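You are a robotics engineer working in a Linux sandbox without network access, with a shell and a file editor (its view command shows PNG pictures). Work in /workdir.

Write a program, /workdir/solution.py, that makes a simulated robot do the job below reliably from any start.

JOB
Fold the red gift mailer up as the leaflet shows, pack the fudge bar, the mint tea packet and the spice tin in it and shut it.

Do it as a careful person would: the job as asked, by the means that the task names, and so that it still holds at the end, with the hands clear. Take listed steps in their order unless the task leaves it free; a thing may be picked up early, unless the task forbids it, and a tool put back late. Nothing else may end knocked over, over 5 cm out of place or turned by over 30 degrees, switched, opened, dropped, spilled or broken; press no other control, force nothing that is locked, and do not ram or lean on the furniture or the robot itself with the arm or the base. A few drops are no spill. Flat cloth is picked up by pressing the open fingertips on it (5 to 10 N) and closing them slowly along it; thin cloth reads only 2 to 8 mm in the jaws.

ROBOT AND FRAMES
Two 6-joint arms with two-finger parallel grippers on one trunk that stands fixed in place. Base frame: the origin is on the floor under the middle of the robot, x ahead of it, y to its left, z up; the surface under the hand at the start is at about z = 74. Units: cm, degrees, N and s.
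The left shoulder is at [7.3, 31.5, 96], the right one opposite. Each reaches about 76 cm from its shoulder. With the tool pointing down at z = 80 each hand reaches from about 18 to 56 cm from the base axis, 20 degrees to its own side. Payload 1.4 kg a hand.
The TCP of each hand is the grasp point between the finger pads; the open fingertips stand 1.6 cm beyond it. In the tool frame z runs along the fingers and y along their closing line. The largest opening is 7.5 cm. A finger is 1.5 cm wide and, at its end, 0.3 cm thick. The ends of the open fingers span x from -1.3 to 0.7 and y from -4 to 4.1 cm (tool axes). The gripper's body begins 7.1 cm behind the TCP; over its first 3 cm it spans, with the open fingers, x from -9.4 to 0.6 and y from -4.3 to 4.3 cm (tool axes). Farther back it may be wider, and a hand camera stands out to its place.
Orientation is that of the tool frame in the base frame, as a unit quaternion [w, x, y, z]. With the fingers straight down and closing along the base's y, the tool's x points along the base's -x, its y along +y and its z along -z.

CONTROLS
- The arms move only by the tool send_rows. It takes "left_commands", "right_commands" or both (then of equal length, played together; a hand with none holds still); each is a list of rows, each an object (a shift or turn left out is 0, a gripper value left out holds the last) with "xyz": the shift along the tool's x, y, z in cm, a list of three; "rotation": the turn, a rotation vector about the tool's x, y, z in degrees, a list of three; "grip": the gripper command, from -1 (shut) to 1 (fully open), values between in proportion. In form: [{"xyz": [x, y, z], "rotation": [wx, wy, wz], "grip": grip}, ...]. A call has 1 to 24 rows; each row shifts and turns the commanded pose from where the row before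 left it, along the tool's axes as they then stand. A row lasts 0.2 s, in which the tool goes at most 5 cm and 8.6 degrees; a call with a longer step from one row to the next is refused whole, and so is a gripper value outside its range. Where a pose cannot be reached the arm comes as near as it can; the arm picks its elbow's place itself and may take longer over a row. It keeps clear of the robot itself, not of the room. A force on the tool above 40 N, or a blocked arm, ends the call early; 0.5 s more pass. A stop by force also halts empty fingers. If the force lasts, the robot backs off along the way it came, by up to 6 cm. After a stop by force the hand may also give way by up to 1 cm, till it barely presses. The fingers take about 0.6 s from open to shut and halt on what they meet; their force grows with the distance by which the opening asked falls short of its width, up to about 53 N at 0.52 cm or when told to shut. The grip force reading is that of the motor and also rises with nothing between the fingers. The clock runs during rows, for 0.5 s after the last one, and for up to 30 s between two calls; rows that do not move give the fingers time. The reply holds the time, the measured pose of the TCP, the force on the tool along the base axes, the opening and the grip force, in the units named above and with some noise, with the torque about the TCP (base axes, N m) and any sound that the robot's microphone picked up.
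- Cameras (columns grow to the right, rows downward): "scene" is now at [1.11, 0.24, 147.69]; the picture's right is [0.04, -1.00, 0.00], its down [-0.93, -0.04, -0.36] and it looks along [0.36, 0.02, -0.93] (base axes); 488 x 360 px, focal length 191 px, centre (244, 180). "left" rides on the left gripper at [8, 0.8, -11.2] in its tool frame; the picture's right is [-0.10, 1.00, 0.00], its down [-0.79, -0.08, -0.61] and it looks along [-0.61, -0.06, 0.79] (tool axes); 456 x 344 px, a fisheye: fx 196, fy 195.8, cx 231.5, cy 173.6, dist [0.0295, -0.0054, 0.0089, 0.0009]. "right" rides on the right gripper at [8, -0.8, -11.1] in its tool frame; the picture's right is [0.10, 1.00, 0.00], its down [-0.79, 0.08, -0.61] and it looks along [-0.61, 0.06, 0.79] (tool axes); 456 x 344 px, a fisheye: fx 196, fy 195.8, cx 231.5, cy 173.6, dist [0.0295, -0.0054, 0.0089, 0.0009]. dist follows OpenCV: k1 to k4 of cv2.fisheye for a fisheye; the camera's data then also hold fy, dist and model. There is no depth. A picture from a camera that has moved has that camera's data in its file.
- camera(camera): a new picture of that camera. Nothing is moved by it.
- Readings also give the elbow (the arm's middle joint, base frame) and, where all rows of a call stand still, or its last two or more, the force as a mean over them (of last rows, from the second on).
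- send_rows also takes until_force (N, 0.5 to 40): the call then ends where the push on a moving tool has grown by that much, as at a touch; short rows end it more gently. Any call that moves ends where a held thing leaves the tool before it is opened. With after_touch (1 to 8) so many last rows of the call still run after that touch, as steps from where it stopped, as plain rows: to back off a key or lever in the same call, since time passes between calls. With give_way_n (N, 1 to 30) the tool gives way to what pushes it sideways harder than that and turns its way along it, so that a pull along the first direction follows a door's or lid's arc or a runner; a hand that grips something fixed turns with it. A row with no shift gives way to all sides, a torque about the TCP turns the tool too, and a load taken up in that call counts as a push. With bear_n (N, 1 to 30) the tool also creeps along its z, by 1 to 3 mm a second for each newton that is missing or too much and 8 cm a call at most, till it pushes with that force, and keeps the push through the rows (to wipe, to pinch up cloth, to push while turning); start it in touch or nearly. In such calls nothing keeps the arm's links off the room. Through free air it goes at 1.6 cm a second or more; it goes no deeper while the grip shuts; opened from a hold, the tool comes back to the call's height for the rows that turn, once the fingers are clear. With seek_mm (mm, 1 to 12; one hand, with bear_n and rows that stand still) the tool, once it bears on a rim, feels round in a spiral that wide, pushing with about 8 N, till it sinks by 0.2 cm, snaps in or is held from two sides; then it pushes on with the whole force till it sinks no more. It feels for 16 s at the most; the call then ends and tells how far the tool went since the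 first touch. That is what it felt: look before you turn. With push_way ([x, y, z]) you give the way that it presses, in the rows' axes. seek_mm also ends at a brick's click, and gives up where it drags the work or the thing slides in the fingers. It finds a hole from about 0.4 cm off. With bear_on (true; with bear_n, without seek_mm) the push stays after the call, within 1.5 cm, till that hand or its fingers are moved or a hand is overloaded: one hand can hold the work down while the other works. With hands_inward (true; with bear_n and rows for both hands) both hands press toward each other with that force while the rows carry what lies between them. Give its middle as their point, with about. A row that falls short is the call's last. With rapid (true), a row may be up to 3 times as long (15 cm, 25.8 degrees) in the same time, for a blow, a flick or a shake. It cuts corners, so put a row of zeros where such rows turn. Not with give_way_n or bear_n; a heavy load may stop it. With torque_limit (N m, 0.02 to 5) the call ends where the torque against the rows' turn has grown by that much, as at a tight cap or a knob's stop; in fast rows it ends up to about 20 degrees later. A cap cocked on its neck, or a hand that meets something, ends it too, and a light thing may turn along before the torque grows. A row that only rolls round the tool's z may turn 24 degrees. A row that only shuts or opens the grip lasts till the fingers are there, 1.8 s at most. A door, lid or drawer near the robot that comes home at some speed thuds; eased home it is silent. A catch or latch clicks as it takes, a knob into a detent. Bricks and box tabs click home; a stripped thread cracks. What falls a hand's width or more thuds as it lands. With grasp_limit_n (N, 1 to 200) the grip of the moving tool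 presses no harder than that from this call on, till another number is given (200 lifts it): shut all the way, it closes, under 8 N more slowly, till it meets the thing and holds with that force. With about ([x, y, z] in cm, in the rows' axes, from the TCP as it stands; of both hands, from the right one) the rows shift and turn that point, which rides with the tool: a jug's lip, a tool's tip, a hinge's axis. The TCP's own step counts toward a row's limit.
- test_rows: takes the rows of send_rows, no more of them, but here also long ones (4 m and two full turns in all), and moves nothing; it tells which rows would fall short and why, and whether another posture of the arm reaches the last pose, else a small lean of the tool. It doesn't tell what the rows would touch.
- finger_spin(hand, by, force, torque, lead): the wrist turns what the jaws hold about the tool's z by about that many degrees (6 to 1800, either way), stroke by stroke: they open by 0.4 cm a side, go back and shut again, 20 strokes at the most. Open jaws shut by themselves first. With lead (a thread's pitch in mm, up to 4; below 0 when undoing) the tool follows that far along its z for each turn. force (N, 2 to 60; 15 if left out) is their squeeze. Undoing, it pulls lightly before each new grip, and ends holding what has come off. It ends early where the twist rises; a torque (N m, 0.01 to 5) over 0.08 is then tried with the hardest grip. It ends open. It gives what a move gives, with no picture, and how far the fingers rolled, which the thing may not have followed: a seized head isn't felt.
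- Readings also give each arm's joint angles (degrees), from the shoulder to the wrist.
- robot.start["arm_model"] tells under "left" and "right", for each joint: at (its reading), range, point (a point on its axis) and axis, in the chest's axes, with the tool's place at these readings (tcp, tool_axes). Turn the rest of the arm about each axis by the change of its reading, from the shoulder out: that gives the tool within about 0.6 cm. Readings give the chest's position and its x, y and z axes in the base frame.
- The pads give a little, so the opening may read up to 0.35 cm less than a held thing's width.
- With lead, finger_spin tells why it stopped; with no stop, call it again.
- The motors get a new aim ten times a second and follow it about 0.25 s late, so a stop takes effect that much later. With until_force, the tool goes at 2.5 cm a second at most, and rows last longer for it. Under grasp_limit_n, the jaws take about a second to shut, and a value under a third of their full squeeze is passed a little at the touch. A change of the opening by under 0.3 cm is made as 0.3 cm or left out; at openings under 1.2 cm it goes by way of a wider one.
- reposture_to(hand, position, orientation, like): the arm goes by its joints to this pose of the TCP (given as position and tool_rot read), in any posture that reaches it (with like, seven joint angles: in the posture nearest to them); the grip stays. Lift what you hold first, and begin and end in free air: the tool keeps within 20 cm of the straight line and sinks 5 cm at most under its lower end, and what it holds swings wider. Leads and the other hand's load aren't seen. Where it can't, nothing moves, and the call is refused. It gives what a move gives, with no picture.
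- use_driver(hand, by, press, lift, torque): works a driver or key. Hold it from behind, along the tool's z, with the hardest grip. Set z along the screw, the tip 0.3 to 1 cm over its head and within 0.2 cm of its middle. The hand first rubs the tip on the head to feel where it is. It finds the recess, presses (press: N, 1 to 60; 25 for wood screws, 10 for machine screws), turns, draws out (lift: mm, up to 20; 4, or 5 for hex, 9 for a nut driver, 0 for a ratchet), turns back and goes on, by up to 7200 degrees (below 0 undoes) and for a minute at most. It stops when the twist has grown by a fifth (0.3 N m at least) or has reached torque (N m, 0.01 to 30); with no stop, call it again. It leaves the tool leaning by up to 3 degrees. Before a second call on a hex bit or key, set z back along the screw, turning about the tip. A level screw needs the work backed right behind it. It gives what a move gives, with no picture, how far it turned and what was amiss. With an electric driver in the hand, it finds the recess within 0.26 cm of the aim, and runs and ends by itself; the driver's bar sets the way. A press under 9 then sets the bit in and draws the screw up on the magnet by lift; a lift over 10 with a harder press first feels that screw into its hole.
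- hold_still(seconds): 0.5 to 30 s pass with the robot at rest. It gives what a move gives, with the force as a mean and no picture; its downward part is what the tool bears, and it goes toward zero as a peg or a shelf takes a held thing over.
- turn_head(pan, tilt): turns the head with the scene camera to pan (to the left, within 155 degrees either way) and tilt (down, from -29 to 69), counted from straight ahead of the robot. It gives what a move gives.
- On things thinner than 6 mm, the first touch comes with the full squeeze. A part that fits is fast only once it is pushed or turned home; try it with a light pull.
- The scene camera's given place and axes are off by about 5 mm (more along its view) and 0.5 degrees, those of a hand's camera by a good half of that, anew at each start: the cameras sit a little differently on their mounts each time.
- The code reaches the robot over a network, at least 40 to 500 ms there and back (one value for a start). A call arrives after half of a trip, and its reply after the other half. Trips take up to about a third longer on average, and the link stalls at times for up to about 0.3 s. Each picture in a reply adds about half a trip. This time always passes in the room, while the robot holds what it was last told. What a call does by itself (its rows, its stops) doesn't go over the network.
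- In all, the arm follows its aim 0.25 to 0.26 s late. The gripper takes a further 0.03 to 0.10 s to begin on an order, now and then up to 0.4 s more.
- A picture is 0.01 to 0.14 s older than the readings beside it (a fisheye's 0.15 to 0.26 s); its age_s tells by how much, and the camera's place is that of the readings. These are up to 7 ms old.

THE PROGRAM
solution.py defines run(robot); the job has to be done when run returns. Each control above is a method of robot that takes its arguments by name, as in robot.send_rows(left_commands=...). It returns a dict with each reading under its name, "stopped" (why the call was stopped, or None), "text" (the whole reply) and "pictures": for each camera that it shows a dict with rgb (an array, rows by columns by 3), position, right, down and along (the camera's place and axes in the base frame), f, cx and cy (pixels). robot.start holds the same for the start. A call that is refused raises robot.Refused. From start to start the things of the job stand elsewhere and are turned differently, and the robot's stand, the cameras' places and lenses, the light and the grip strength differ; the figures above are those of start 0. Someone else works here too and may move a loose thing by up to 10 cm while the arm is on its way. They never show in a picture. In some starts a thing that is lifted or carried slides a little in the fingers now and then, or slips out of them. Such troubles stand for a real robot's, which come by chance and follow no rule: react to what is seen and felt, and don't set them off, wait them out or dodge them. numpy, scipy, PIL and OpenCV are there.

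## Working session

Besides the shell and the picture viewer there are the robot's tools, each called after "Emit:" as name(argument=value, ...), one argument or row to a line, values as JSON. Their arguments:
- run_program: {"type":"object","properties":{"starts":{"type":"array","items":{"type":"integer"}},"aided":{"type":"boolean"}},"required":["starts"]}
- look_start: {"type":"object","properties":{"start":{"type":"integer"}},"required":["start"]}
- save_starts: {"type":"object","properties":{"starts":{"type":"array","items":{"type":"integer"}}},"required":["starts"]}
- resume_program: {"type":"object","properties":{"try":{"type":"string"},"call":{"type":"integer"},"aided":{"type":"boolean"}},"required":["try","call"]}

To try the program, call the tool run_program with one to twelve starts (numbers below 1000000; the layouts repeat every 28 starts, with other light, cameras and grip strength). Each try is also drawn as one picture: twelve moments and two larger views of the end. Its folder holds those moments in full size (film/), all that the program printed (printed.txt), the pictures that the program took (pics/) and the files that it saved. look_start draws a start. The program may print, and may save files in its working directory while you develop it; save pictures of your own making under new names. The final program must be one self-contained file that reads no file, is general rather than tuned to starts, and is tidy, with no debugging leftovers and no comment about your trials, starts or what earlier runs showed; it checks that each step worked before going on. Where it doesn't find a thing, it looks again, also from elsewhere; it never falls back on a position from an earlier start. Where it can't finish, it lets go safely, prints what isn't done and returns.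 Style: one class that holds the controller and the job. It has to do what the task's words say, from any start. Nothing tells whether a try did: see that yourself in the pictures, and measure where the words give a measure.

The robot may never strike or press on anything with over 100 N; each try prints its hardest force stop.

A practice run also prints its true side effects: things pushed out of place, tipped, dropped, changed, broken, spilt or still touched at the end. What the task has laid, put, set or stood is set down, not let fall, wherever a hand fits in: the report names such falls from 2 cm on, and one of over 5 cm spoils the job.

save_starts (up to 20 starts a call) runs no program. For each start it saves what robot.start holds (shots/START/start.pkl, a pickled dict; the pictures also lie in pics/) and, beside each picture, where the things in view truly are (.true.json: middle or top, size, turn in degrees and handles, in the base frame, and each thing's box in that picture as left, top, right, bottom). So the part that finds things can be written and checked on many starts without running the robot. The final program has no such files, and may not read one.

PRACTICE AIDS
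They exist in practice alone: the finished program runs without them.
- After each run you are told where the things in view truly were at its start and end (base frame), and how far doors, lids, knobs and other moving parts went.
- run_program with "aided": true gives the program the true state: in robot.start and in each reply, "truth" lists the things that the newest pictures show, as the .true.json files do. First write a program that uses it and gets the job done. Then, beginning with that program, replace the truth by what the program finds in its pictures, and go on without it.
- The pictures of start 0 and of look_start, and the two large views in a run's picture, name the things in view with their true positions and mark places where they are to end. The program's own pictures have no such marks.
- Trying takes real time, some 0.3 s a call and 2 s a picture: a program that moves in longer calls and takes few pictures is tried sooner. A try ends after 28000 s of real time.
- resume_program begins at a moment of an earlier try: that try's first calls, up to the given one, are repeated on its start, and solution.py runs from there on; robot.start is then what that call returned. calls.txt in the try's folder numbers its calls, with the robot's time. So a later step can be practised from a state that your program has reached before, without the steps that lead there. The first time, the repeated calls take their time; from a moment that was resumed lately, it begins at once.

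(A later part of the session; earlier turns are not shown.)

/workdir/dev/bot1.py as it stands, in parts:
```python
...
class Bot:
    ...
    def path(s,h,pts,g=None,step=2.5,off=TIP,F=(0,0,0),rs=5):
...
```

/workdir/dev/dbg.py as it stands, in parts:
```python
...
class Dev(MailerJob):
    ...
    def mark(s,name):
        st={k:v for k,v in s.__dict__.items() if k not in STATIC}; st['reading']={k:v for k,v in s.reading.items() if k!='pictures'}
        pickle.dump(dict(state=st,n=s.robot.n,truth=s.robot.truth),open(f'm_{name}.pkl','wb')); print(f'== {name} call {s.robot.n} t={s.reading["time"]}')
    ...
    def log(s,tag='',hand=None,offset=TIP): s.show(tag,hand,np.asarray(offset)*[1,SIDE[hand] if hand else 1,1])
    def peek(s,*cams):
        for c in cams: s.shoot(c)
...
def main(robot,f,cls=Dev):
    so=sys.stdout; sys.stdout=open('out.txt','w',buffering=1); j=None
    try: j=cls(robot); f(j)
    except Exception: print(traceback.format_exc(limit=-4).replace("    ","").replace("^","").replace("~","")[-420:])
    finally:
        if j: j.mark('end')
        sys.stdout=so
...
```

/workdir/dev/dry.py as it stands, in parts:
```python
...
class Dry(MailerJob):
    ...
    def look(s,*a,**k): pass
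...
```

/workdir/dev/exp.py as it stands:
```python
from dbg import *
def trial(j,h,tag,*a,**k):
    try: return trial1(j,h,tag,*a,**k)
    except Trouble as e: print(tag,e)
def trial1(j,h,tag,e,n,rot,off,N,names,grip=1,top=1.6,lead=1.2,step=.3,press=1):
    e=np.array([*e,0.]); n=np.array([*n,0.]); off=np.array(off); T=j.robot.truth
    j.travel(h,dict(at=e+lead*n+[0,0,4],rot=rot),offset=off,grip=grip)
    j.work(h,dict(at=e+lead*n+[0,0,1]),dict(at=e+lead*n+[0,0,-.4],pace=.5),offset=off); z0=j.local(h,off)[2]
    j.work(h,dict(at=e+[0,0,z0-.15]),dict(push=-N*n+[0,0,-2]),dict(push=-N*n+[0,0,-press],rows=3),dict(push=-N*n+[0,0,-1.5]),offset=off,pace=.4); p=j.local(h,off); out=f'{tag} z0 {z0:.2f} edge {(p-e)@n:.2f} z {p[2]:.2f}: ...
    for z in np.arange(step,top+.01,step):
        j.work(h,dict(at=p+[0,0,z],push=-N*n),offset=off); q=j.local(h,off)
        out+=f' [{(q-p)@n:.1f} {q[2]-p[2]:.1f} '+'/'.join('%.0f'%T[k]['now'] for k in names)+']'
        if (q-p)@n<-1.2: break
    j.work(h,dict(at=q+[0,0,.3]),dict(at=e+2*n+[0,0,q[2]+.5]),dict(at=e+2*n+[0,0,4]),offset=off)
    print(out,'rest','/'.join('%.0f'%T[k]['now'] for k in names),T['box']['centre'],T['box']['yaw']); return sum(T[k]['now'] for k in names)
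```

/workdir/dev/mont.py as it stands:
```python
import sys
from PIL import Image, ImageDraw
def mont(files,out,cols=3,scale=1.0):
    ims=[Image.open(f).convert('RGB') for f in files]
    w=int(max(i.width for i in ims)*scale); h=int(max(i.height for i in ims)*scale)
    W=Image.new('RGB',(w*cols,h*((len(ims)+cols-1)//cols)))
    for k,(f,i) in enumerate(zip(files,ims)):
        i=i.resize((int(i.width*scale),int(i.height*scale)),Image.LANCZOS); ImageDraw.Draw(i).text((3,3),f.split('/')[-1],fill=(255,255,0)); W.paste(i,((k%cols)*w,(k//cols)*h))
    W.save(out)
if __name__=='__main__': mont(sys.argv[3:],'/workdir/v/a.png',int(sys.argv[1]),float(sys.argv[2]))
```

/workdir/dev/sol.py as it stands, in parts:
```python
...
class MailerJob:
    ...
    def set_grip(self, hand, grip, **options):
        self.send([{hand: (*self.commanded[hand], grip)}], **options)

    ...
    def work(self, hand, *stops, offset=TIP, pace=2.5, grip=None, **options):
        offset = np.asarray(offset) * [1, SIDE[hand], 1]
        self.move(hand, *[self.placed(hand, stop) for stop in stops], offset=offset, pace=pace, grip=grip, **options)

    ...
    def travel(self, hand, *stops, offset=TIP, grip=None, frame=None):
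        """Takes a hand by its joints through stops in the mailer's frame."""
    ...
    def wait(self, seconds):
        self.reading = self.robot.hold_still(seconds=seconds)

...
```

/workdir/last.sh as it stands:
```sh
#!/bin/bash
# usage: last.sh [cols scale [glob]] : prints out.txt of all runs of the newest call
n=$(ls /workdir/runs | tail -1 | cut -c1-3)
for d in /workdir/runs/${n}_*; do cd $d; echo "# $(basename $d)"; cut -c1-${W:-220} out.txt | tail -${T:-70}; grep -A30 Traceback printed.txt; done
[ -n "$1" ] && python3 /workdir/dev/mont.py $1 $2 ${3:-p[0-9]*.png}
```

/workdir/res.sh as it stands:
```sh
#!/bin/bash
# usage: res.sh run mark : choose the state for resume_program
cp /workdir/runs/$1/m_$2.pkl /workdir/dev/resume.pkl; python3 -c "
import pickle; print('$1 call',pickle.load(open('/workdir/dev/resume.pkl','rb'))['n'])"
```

Emit:
resume_program(
  try="052_start12",
  call=161,
  aided=true,
)

```text
start 12: the program ran to its end; ended at 403 s after 14 calls; force stops 0; side effects: treats front is still touched; picture: runs/053_start12/film.png
truly, at the start (base frame, cm): red gift mailer middle [42.2, 1.8, 74.1], turned -96.0 degrees; fudge bar middle [56.1, 19.9, 74.9], turned 15.0 degrees; red gift mailer inside top [42.6, 1.8, 74.3], turned -96.0 degrees; mint tea packet middle [46.1, 33.8, 74.9], turned 78.0 degrees; spice tin middle [44.4, -36.0, 74.9], turned -123.0 degrees; red gift mailer right front ear middle [31.9, -8.7, 74.1], turned to -0.0 degrees (shut 90.0, open 0.0); red gift mailer right wall top middle [40.5, -15.1, 74.1], turned to 0.0 degrees (shut 90.0, open 0.0); red gift mailer right outer wall middle [40.9, -11.1, 74.1], turned to -0.0 degrees (shut 90.0, open 0.0); red gift mailer right inner wall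 middle [40.1, -19.0, 74.1], turned to 0.0 degrees (shut 90.0, open 0.0); red gift mailer front wall middle [33.0, 2.8, 74.1], turned to -0.0 degrees (shut 90.0, open 0.0); red gift mailer right back ear middle [50.1, -10.6, 74.1], turned to 0.0 degrees (shut 90.0, open 0.0); red gift mailer back wall middle [51.5, 0.8, 74.1], turned to -0.0 degrees (shut 90.0, open 0.0); red gift mailer left front ear middle [34.3, 14.2, 74.1], turned to -0.0 degrees (shut 90.0, open 0.0); red gift mailer right lid wing middle [59.4, -11.0, 74.1], turned to 0.0 degrees (shut 90.0, open 0.0); red gift mailer left outer wall middle [43.6, 14.7, 74.1], turned to -0.0 degrees (shut 90.0, open 0.0); red gift mailer lid middle [60.6, -0.1, 74.1], turned to -0.0 degrees (shut 90.0, open 0.0)
truly, at the end (base frame, cm): red gift mailer middle [37.2, 1.7, 74.2], turned -91.0 degrees; fudge bar middle [56.2, 19.9, 74.9], turned 15.0 degrees; red gift mailer inside top [37.6, 1.7, 74.3], turned -91.0 degrees; spice tin middle [44.4, -36.0, 74.9], turned -123.0 degrees; red gift mailer front wall middle [31.4, 1.7, 77.8], turned to 87.5 degrees (shut 90.0, open 0.0); red gift mailer right inner wall middle [37.1, -9.0, 82.2], turned to 45.2 degrees (shut 90.0, open 0.0); red gift mailer left front ear middle [31.5, 13.3, 77.7], turned to -1.1 degrees (shut 90.0, open 0.0); red gift mailer right wall top middle [37.0, -12.2, 80.1], turned to 54.7 degrees (shut 90.0, open 0.0); red gift mailer right front ear middle [33.8, -7.3, 77.8], turned to 88.9 degrees (shut 90.0, open 0.0); red gift mailer right lid wing middle [43.3, -9.3, 86.9], turned to 1.2 degrees (shut 90.0, open 0.0); red gift mailer right outer wall middle [37.1, -10.0, 77.0], turned to 50.3 degrees (shut 90.0, open 0.0); red gift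 mailer right back ear middle [40.4, -7.4, 77.8], turned to 88.9 degrees (shut 90.0, open 0.0); red gift mailer left outer wall middle [37.3, 14.7, 74.2], turned to 0.0 degrees (shut 90.0, open 0.0); red gift mailer back wall middle [43.0, 1.6, 77.8], turned to 87.2 degrees (shut 90.0, open 0.0); red gift mailer lid middle [43.5, 1.6, 86.9], turned to -0.0 degrees (shut 90.0, open 0.0); red gift mailer left back ear middle [44.4, 12.8, 77.6], turned to -29.5 degrees (shut 90.0, open 0.0)
truly, parts that move: red gift mailer right front ear turns from 90 (shut) to 0 (open) degrees: -0 at the start, -0 to 94.9 on the way, 88.9 at the end; red gift mailer right wall top turns from 90 (shut) to 0 (open) degrees: 0 at the start, -3.2 to 98.1 on the way, 54.7 at the end; red gift mailer right outer wall turns from 90 (shut) to 0 (open) degrees: -0 at the start, -0 to 90.5 on the way, 50.3 at the end; red gift mailer right inner wall turns from 90 (shut) to 0 (open) degrees: 0 at the start, 0 to 79.6 on the way, 45.2 at the end; red gift mailer front wall turns from 90 (shut) to 0 (open) degrees: -0 at the start, -0 to 87.6 on the way, 87.5 at the end; red gift mailer right back ear turns from 90 (shut) to 0 (open) degrees: 0 at the start, 0 to 96.1 on the way, 88.9 at the end; red gift mailer back wall turns from 90 (shut) to 0 (open) degrees: -0 at the start, -0 to 87.3 on the way, 87.2 at the end; red gift mailer left front ear turns from 90 (shut) to 0 (open) degrees: -0 at the start, -1.1 to -0 on the way, -1.1 at the end
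```

```bash
cd /workdir; W=200 ./last.sh
```

```text
# 053_start12
163 28 2.13 26.1 d 9.1,-2.3,2.2 at 8.1,-2.2,3.4 F -0,-3,13 | 37.2,1.7,74.1 -91 t0 front=88 back=87 lbe=-30 rfe=89 rbe=89 ro=89 rt=94 ri=70
165 36 2.1 30.8 d 9.1,-2.3,2.2 at 8.1,-2.2,3.4 F 0,-2,14 | 37.2,1.7,74.1 -91 t0 front=88 back=87 lbe=-30 rfe=89 rbe=89 ro=89 rt=92 ri=72
167 44 2.02 40.6 d 9.1,-2.3,2.2 at 8.2,-2.2,3.4 F 0,-2,14 | 37.2,1.7,74.1 -91 t0 front=88 back=87 lbe=-30 rfe=89 rbe=89 ro=89 rt=90 ri=75
169 200 1.93 49.9 d 9.1,-2.3,2.2 at 8.2,-2.2,3.4 F 1,-3,13 | 37.2,1.7,74.1 -91 t0 front=88 back=87 lbe=-30 rfe=89 rbe=89 ro=89 rt=87 ri=80
== j call 169 t=396.1
172 look | 37.2,1.7,74.2 -91 t0 front=88 back=87 lbe=-30 rfe=89 rbe=89 ro=89 rt=90 ri=75
174 look | 37.2,1.7,74.2 -91 t0 front=88 back=87 lbe=-30? rfe=89 rbe=89 ro=50 rt=55 ri=45
== end call 175 t=401.4
```

```bash
cd /workdir; cat > solution.py <<'E'
import sys; sys.path.insert(0,'/workdir/dev')
from exp import *
def job(j):
    h='right'; W=lambda:f"{j.reading[h+'_gripper_width']} {j.reading[h+'_finger_force']}"
    j.set_grip(h,3.3/3.75-1,grasp_limit_n=200); j.wait(.5); j.log(W(),h)
    j.work(h,dict(at=(8,-2.3,1.2),pace=.5)); j.log(W(),h)
    for f in (12,20,30):
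        j.set_grip(h,-1,grasp_limit_n=f); j.wait(.5); j.log(f"{f} {W()}",h)
        x=9.5-j.reading[h+'_gripper_width']/2
        j.work(h,dict(at=(x,-2.3,1.2),pace=.5)); j.log(W(),h)
    for lean in (6,12,0):
        x=9.5-j.reading[h+'_gripper_width']/2
        j.work(h,dict(at=(x,-2.3,1.2),rot=aim(-90,lean,-21))); j.log(W(),h)
    j.mark('j')
    j.set_grip(h,0,grasp_limit_n=200); j.wait(1); j.look()
    j.work(h,dict(at=(9,-2.3,11))); j.look(); j.peek('right')
def run(robot): main(robot,job)
E
./res.sh 052_start12 i
```

```text
052_start12 call 161
```

Emit:
resume_program(
  try="052_start12",
  call=161,
  aided=true,
)

```text
start 12: the program ran to its end; ended at 410 s after 21 calls; force stops 0; side effects: treats front is still touched; picture: runs/054_start12/film.png
truly, at the start (base frame, cm): red gift mailer middle [42.2, 1.8, 74.1], turned -96.0 degrees; fudge bar middle [56.1, 19.9, 74.9], turned 15.0 degrees; red gift mailer inside top [42.6, 1.8, 74.3], turned -96.0 degrees; mint tea packet middle [46.1, 33.8, 74.9], turned 78.0 degrees; spice tin middle [44.4, -36.0, 74.9], turned -123.0 degrees; red gift mailer right front ear middle [31.9, -8.7, 74.1], turned to -0.0 degrees (shut 90.0, open 0.0); red gift mailer right wall top middle [40.5, -15.1, 74.1], turned to 0.0 degrees (shut 90.0, open 0.0); red gift mailer right outer wall middle [40.9, -11.1, 74.1], turned to -0.0 degrees (shut 90.0, open 0.0); red gift mailer right inner wall middle [40.1, -19.0, 74.1], turned to 0.0 degrees (shut 90.0, open 0.0); red gift mailer front wall middle [33.0, 2.8, 74.1], turned to -0.0 degrees (shut 90.0, open 0.0); red gift mailer right back ear middle [50.1, -10.6, 74.1], turned to 0.0 degrees (shut 90.0, open 0.0); red gift mailer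 back wall middle [51.5, 0.8, 74.1], turned to -0.0 degrees (shut 90.0, open 0.0); red gift mailer left front ear middle [34.3, 14.2, 74.1], turned to -0.0 degrees (shut 90.0, open 0.0); red gift mailer right lid wing middle [59.4, -11.0, 74.1], turned to 0.0 degrees (shut 90.0, open 0.0); red gift mailer left outer wall middle [43.6, 14.7, 74.1], turned to -0.0 degrees (shut 90.0, open 0.0); red gift mailer lid middle [60.6, -0.1, 74.1], turned to -0.0 degrees (shut 90.0, open 0.0)
truly, at the end (base frame, cm): red gift mailer middle [37.1, 1.1, 74.2], turned -90.0 degrees; fudge bar middle [56.2, 19.9, 74.9], turned 15.0 degrees; red gift mailer inside top [37.5, 1.1, 74.3], turned -90.0 degrees; spice tin middle [44.4, -36.0, 74.9], turned -123.0 degrees; red gift mailer front wall middle [31.3, 1.1, 77.8], turned to 87.7 degrees (shut 90.0, open 0.0); red gift mailer right wall top middle [37.0, -7.9, 81.5], turned to 76.6 degrees (shut 90.0, open 0.0); red gift mailer left front ear middle [31.3, 12.6, 77.7], turned to -1.0 degrees (shut 90.0, open 0.0); red gift mailer right front ear middle [33.8, -7.9, 77.8], turned to 89.5 degrees (shut 90.0, open 0.0); red gift mailer right inner wall middle [37.0, -7.6, 78.0], turned to 102.7 degrees (shut 90.0, open 0.0); red gift mailer right lid wing middle [43.3, -9.9, 86.9], turned to 1.2 degrees (shut 90.0, open 0.0); red gift mailer right outer wall middle [37.0, -8.3, 77.8], turned to 89.7 degrees (shut 90.0, open 0.0); red gift mailer left outer wall middle [37.1, 14.1, 74.2], turned to 0.1 degrees (shut 90.0, open 0.0); red gift mailer back wall middle [42.9, 1.1, 77.8], turned to 86.8 degrees (shut 90.0, open 0.0); red gift mailer lid middle [43.4, 1.1, 86.9], turned to 0.1 degrees (shut 90.0, open 0.0); red gift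 mailer left back ear middle [44.2, 12.2, 77.6], turned to -29.5 degrees (shut 90.0, open 0.0); red gift mailer left lid wing middle [43.5, 12.0, 86.9], turned to -0.0 degrees (shut 90.0, open 0.0)
truly, parts that move: red gift mailer right front ear turns from 90 (shut) to 0 (open) degrees: -0 at the start, -0 to 89.8 on the way, 89.5 at the end; red gift mailer right wall top turns from 90 (shut) to 0 (open) degrees: 0 at the start, 0 to 97.7 on the way, 76.6 at the end; red gift mailer right outer wall turns from 90 (shut) to 0 (open) degrees: -0 at the start, -0 to 90.2 on the way, 89.7 at the end; red gift mailer right inner wall turns from 90 (shut) to 0 (open) degrees: 0 at the start, 0 to 110.5 on the way, 102.7 at the end; red gift mailer front wall turns from 90 (shut) to 0 (open) degrees: -0 at the start, -0 to 87.9 on the way, 87.7 at the end; red gift mailer right back ear turns from 90 (shut) to 0 (open) degrees: 0 at the start, 0 to 0 on the way, 0 at the end; red gift mailer back wall turns from 90 (shut) to 0 (open) degrees: -0 at the start, -0 to 87.3 on the way, 86.8 at the end; red gift mailer left front ear turns from 90 (shut) to 0 (open) degrees: -0 at the start, -1.1 to -0 on the way, -1 at the end
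```

```bash
cd /workdir; W=200 ./last.sh
```

```text
# 054_start12
163 3.28 1.1 d 9.1,-2.3,2.2 at 8.2,-1.9,2.5 F -3,-1,4 | 37.2,1.7,74.2 -91 t0 front=88 back=87 lbe=-30 rfe=89 rbe=89? ro=89 rt=97 ri=66
164 3.28 0.4 d 8.0,-2.3,1.2 at 7.5,-1.8,1.5 F 5,-3,2 | 37.2,1.7,74.2 -91 t0 front=88 back=87 lbe=-30 rfe=89 rbe=89? ro=89 rt=98 ri=63
166 12 2.86 8.3 d 8.0,-2.3,1.2 at 7.7,-1.8,1.4 F 4,-3,4 | 37.2,1.7,74.2 -91 t0 front=88 back=87 lbe=-30 rfe=90 rbe=89? ro=89 rt=95 ri=69
167 2.86 8.0 d 8.1,-2.3,1.2 at 7.8,-1.7,1.4 F -0,-0,2 | 37.2,1.7,74.2 -91 t0 front=88 back=87 lbe=-30 rfe=89 rbe=89? ro=89 rt=95 ri=69
169 20 2.3 13.8 d 8.1,-2.3,1.2 at 7.9,-1.8,1.4 F 2,-2,3 | 37.2,1.7,74.1 -91 t0 front=88 back=87 lbe=-30 rfe=90 rbe=89? ro=90 rt=80 ri=88
170 1.93 8.9 d 8.3,-2.3,1.2 at 8.1,-1.8,1.5 F -4,4,-1 | 37.2,1.7,74.2 -91 t0 front=88 back=87 lbe=-30 rfe=90 rbe=89? ro=89 rt=76 ri=95
172 30 0.87 26.4 d 8.3,-2.3,1.2 at 8.6,-1.8,1.4 F -4,3,-2 | 37.2,1.7,74.2 -91 t0 front=88 back=87 lbe=-30 rfe=89 rbe=89? ro=90 rt=72 ri=109
173 0.87 26.8 d 9.1,-2.3,1.2 at 8.7,-1.8,1.5 F -6,2,-1 | 37.2,1.7,74.2 -91 t0 front=88 back=87 lbe=-30 rfe=89 rbe=89? ro=90 rt=71 ri=109
174 1.04 30.3 d 9.1,-2.3,1.2 at 8.9,-1.8,1.5 F -13,4,-1 | 37.1,1.3,74.3 -91 t1 front=88 back=87 lbe=-29 rfe=89 rbe=89? ro=90 rt=69 ri=110
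175 1.54 30.9 d 9.0,-2.3,1.2 at 9.0,-1.7,1.5 F -13,2,-0 | 37.1,1.1,74.4 -90 t1 front=88 back=87 lbe=-30 rfe=90 rbe=89? ro=90 rt=64 ri=111
176 0.87 26.6 d 8.7,-2.3,1.2 at 9.2,-1.8,1.3 F 5,-3,2 | 37.1,1.1,74.1 -90 t0 front=88 back=87 lbe=-30 rfe=90 rbe=89? ro=90 rt=72 ri=108
== j call 176 t=402.8
179 look | 37.1,1.1,74.2 -90 t0 front=88 back=87 lbe=-29 rfe=90 rbe=89? ro=90 rt=76 ri=103
181 look | 37.1,1.1,74.2 -90 t0 front=88 back=87 lbe=-30 rfe=90 rbe=89? ro=90 rt=77 ri=103
== end call 182 t=408.4
```

```bash
cd /workdir; cat > solution.py <<'E'
import sys; sys.path.insert(0,'/workdir/dev')
from exp import *
def job(j):
    h='right'; rot=aim(-90,0,-21)
    j.travel(h,dict(at=(3,-2,9),rot=aim(-60,25,-10)),grip=1); j.peek('right')
    j.travel(h,dict(at=(9,-2,11),rot=rot),grip=-1)
    j.work(h,dict(at=(8.9,-1,7.9),pace=.6))
    for f in (4,8,12,17,22,28):
        j.work(h,dict(at=(8.9,-1,7.8),push=(0,0,-f))); j.log(f,h)
    j.work(h,dict(at=(9,-1,8)),dict(at=(9,-2.3,11))); j.look()
def run(robot): main(robot,job)
E
./res.sh 054_start12 end
```

```text
054_start12 call 182
```

Emit:
resume_program(
  try="054_start12",
  call=182,
  aided=true,
)

```text
start 12: the program ran to its end; ended at 426 s after 12 calls; force stops 0; side effects: treats front is still touched; picture: runs/055_start12/film.png
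truly, at the start (base frame, cm): red gift mailer middle [42.2, 1.8, 74.1], turned -96.0 degrees; fudge bar middle [56.1, 19.9, 74.9], turned 15.0 degrees; red gift mailer inside top [42.6, 1.8, 74.3], turned -96.0 degrees; mint tea packet middle [46.1, 33.8, 74.9], turned 78.0 degrees; spice tin middle [44.4, -36.0, 74.9], turned -123.0 degrees; red gift mailer right front ear middle [31.9, -8.7, 74.1], turned to -0.0 degrees (shut 90.0, open 0.0); red gift mailer right wall top middle [40.5, -15.1, 74.1], turned to 0.0 degrees (shut 90.0, open 0.0); red gift mailer right outer wall middle [40.9, -11.1, 74.1], turned to -0.0 degrees (shut 90.0, open 0.0); red gift mailer right inner wall middle [40.1, -19.0, 74.1], turned to 0.0 degrees (shut 90.0, open 0.0); red gift mailer front wall middle [33.0, 2.8, 74.1], turned to -0.0 degrees (shut 90.0, open 0.0); red gift mailer right back ear middle [50.1, -10.6, 74.1], turned to 0.0 degrees (shut 90.0, open 0.0); red gift mailer back wall middle [51.5, 0.8, 74.1], turned to -0.0 degrees (shut 90.0, open 0.0); red gift mailer left front ear middle [34.3, 14.2, 74.1], turned to -0.0 degrees (shut 90.0, open 0.0); red gift mailer right lid wing middle [59.4, -11.0, 74.1], turned to 0.0 degrees (shut 90.0, open 0.0); red gift mailer left outer wall middle [43.6, 14.7, 74.1], turned to -0.0 degrees (shut 90.0, open 0.0); red gift mailer lid middle [60.6, -0.1, 74.1], turned to -0.0 degrees (shut 90.0, open 0.0)
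truly, at the end (base frame, cm): red gift mailer middle [37.0, 1.1, 74.2], turned -90.0 degrees; fudge bar middle [56.2, 19.9, 74.9], turned 15.0 degrees; red gift mailer inside top [37.4, 1.1, 74.3], turned -90.0 degrees; spice tin middle [44.4, -36.0, 74.9], turned -123.0 degrees; red gift mailer front wall middle [31.3, 1.1, 77.8], turned to 87.7 degrees (shut 90.0, open 0.0); red gift mailer right wall top middle [37.0, -7.9, 81.5], turned to 80.3 degrees (shut 90.0, open 0.0); red gift mailer left front ear middle [31.3, 12.6, 77.7], turned to -1.0 degrees (shut 90.0, open 0.0); red gift mailer right front ear middle [33.7, -7.9, 77.8], turned to 89.5 degrees (shut 90.0, open 0.0); red gift mailer right inner wall middle [37.0, -7.6, 78.0], turned to 99.1 degrees (shut 90.0, open 0.0); red gift mailer right outer wall middle [37.0, -8.3, 77.8], turned to 89.7 degrees (shut 90.0, open 0.0); red gift mailer right lid wing middle [43.1, -9.9, 86.9], turned to 0.8 degrees (shut 90.0, open 0.0); red gift mailer left outer wall middle [37.1, 14.1, 74.2], turned to 0.1 degrees (shut 90.0, open 0.0); red gift mailer back wall middle [42.8, 1.0, 77.8], turned to 88.1 degrees (shut 90.0, open 0.0); red gift mailer lid middle [43.3, 1.0, 86.9], turned to -1.4 degrees (shut 90.0, open 0.0); red gift mailer left back ear middle [44.1, 12.2, 77.6], turned to -29.5 degrees (shut 90.0, open 0.0); red gift mailer left lid wing middle [43.3, 12.0, 86.9], turned to -0.0 degrees (shut 90.0, open 0.0)
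truly, parts that move: red gift mailer right front ear turns from 90 (shut) to 0 (open) degrees: -0 at the start, -0 to 89.8 on the way, 89.5 at the end; red gift mailer right wall top turns from 90 (shut) to 0 (open) degrees: 0 at the start, 0 to 97.7 on the way, 80.3 at the end; red gift mailer right outer wall turns from 90 (shut) to 0 (open) degrees: -0 at the start, -0 to 90.2 on the way, 89.7 at the end; red gift mailer right inner wall turns from 90 (shut) to 0 (open) degrees: 0 at the start, 0 to 110.5 on the way, 99.1 at the end; red gift mailer front wall turns from 90 (shut) to 0 (open) degrees: -0 at the start, -0 to 87.9 on the way, 87.7 at the end; red gift mailer right back ear turns from 90 (shut) to 0 (open) degrees: 0 at the start, 0 to 0 on the way, 0 at the end; red gift mailer back wall turns from 90 (shut) to 0 (open) degrees: -0 at the start, -0 to 88.1 on the way, 88.1 at the end; red gift mailer left front ear turns from 90 (shut) to 0 (open) degrees: -0 at the start, -1.1 to -0 on the way, -1 at the end
```

```bash
cd /workdir; W=200 ./last.sh; ls runs/055_start12
```

```text
# 055_start12
187 4 d 8.9,-1.0,7.8 at 9.1,-1.0,8.1 F 1,-2,9 | 37.1,1.1,74.1 -90 t0 front=88 back=83 lbe=-30 rfe=90 rbe=89? ro=90 rt=77 ri=102
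188 8 d 8.9,-1.0,7.8 at 9.0,-1.1,8.0 F 0,-1,13 | 37.1,1.1,74.1 -90 t0 front=88 back=83 lbe=-29 rfe=90 rbe=89? ro=90 rt=78 ri=101
189 12 d 8.9,-1.0,7.8 at 9.0,-1.2,7.9 F -1,-1,17 | 37.1,1.1,74.1 -90 t0 front=88 back=83 lbe=-29 rfe=90 rbe=89? ro=90 rt=80 ri=100
NOTE 190 heard click, click
SOUND 190 heard: click, click
190 17 d 8.9,-1.0,7.8 at 9.0,-1.2,7.8 F -1,-1,20 | 37.1,1.1,74.1 -90 t0 front=88 back=83 lbe=-29 rfe=90 rbe=89? ro=90 rt=80 ri=99
191 22 d 8.9,-1.0,7.8 at 9.1,-1.5,7.6 F -0,-2,25 | 37.1,1.1,74.1 -90 t0 front=88 back=88 lbe=-29 rfe=90 rbe=89? ro=90 rt=80 ri=99
192 28 d 8.9,-1.0,7.8 at 9.3,-1.8,7.2 F 1,-2,30 | 37.1,1.1,74.1 -90 t0 front=88 back=88 lbe=-29 rfe=90 rbe=89? ro=90 rt=80 ri=99
194 look | 37.0,1.1,74.2 -90 t0 front=88 back=88 lbe=-30 rfe=90 rbe=89? ro=90 rt=80 ri=99
== end call 194 t=425.1
calls.txt
film
film.png
m_end.pkl
out.txt
p184_right.pkl
p184_right.png
p194_scene.pkl
p194_scene.png
pics
printed.txt
solution.py
track.pkl
```

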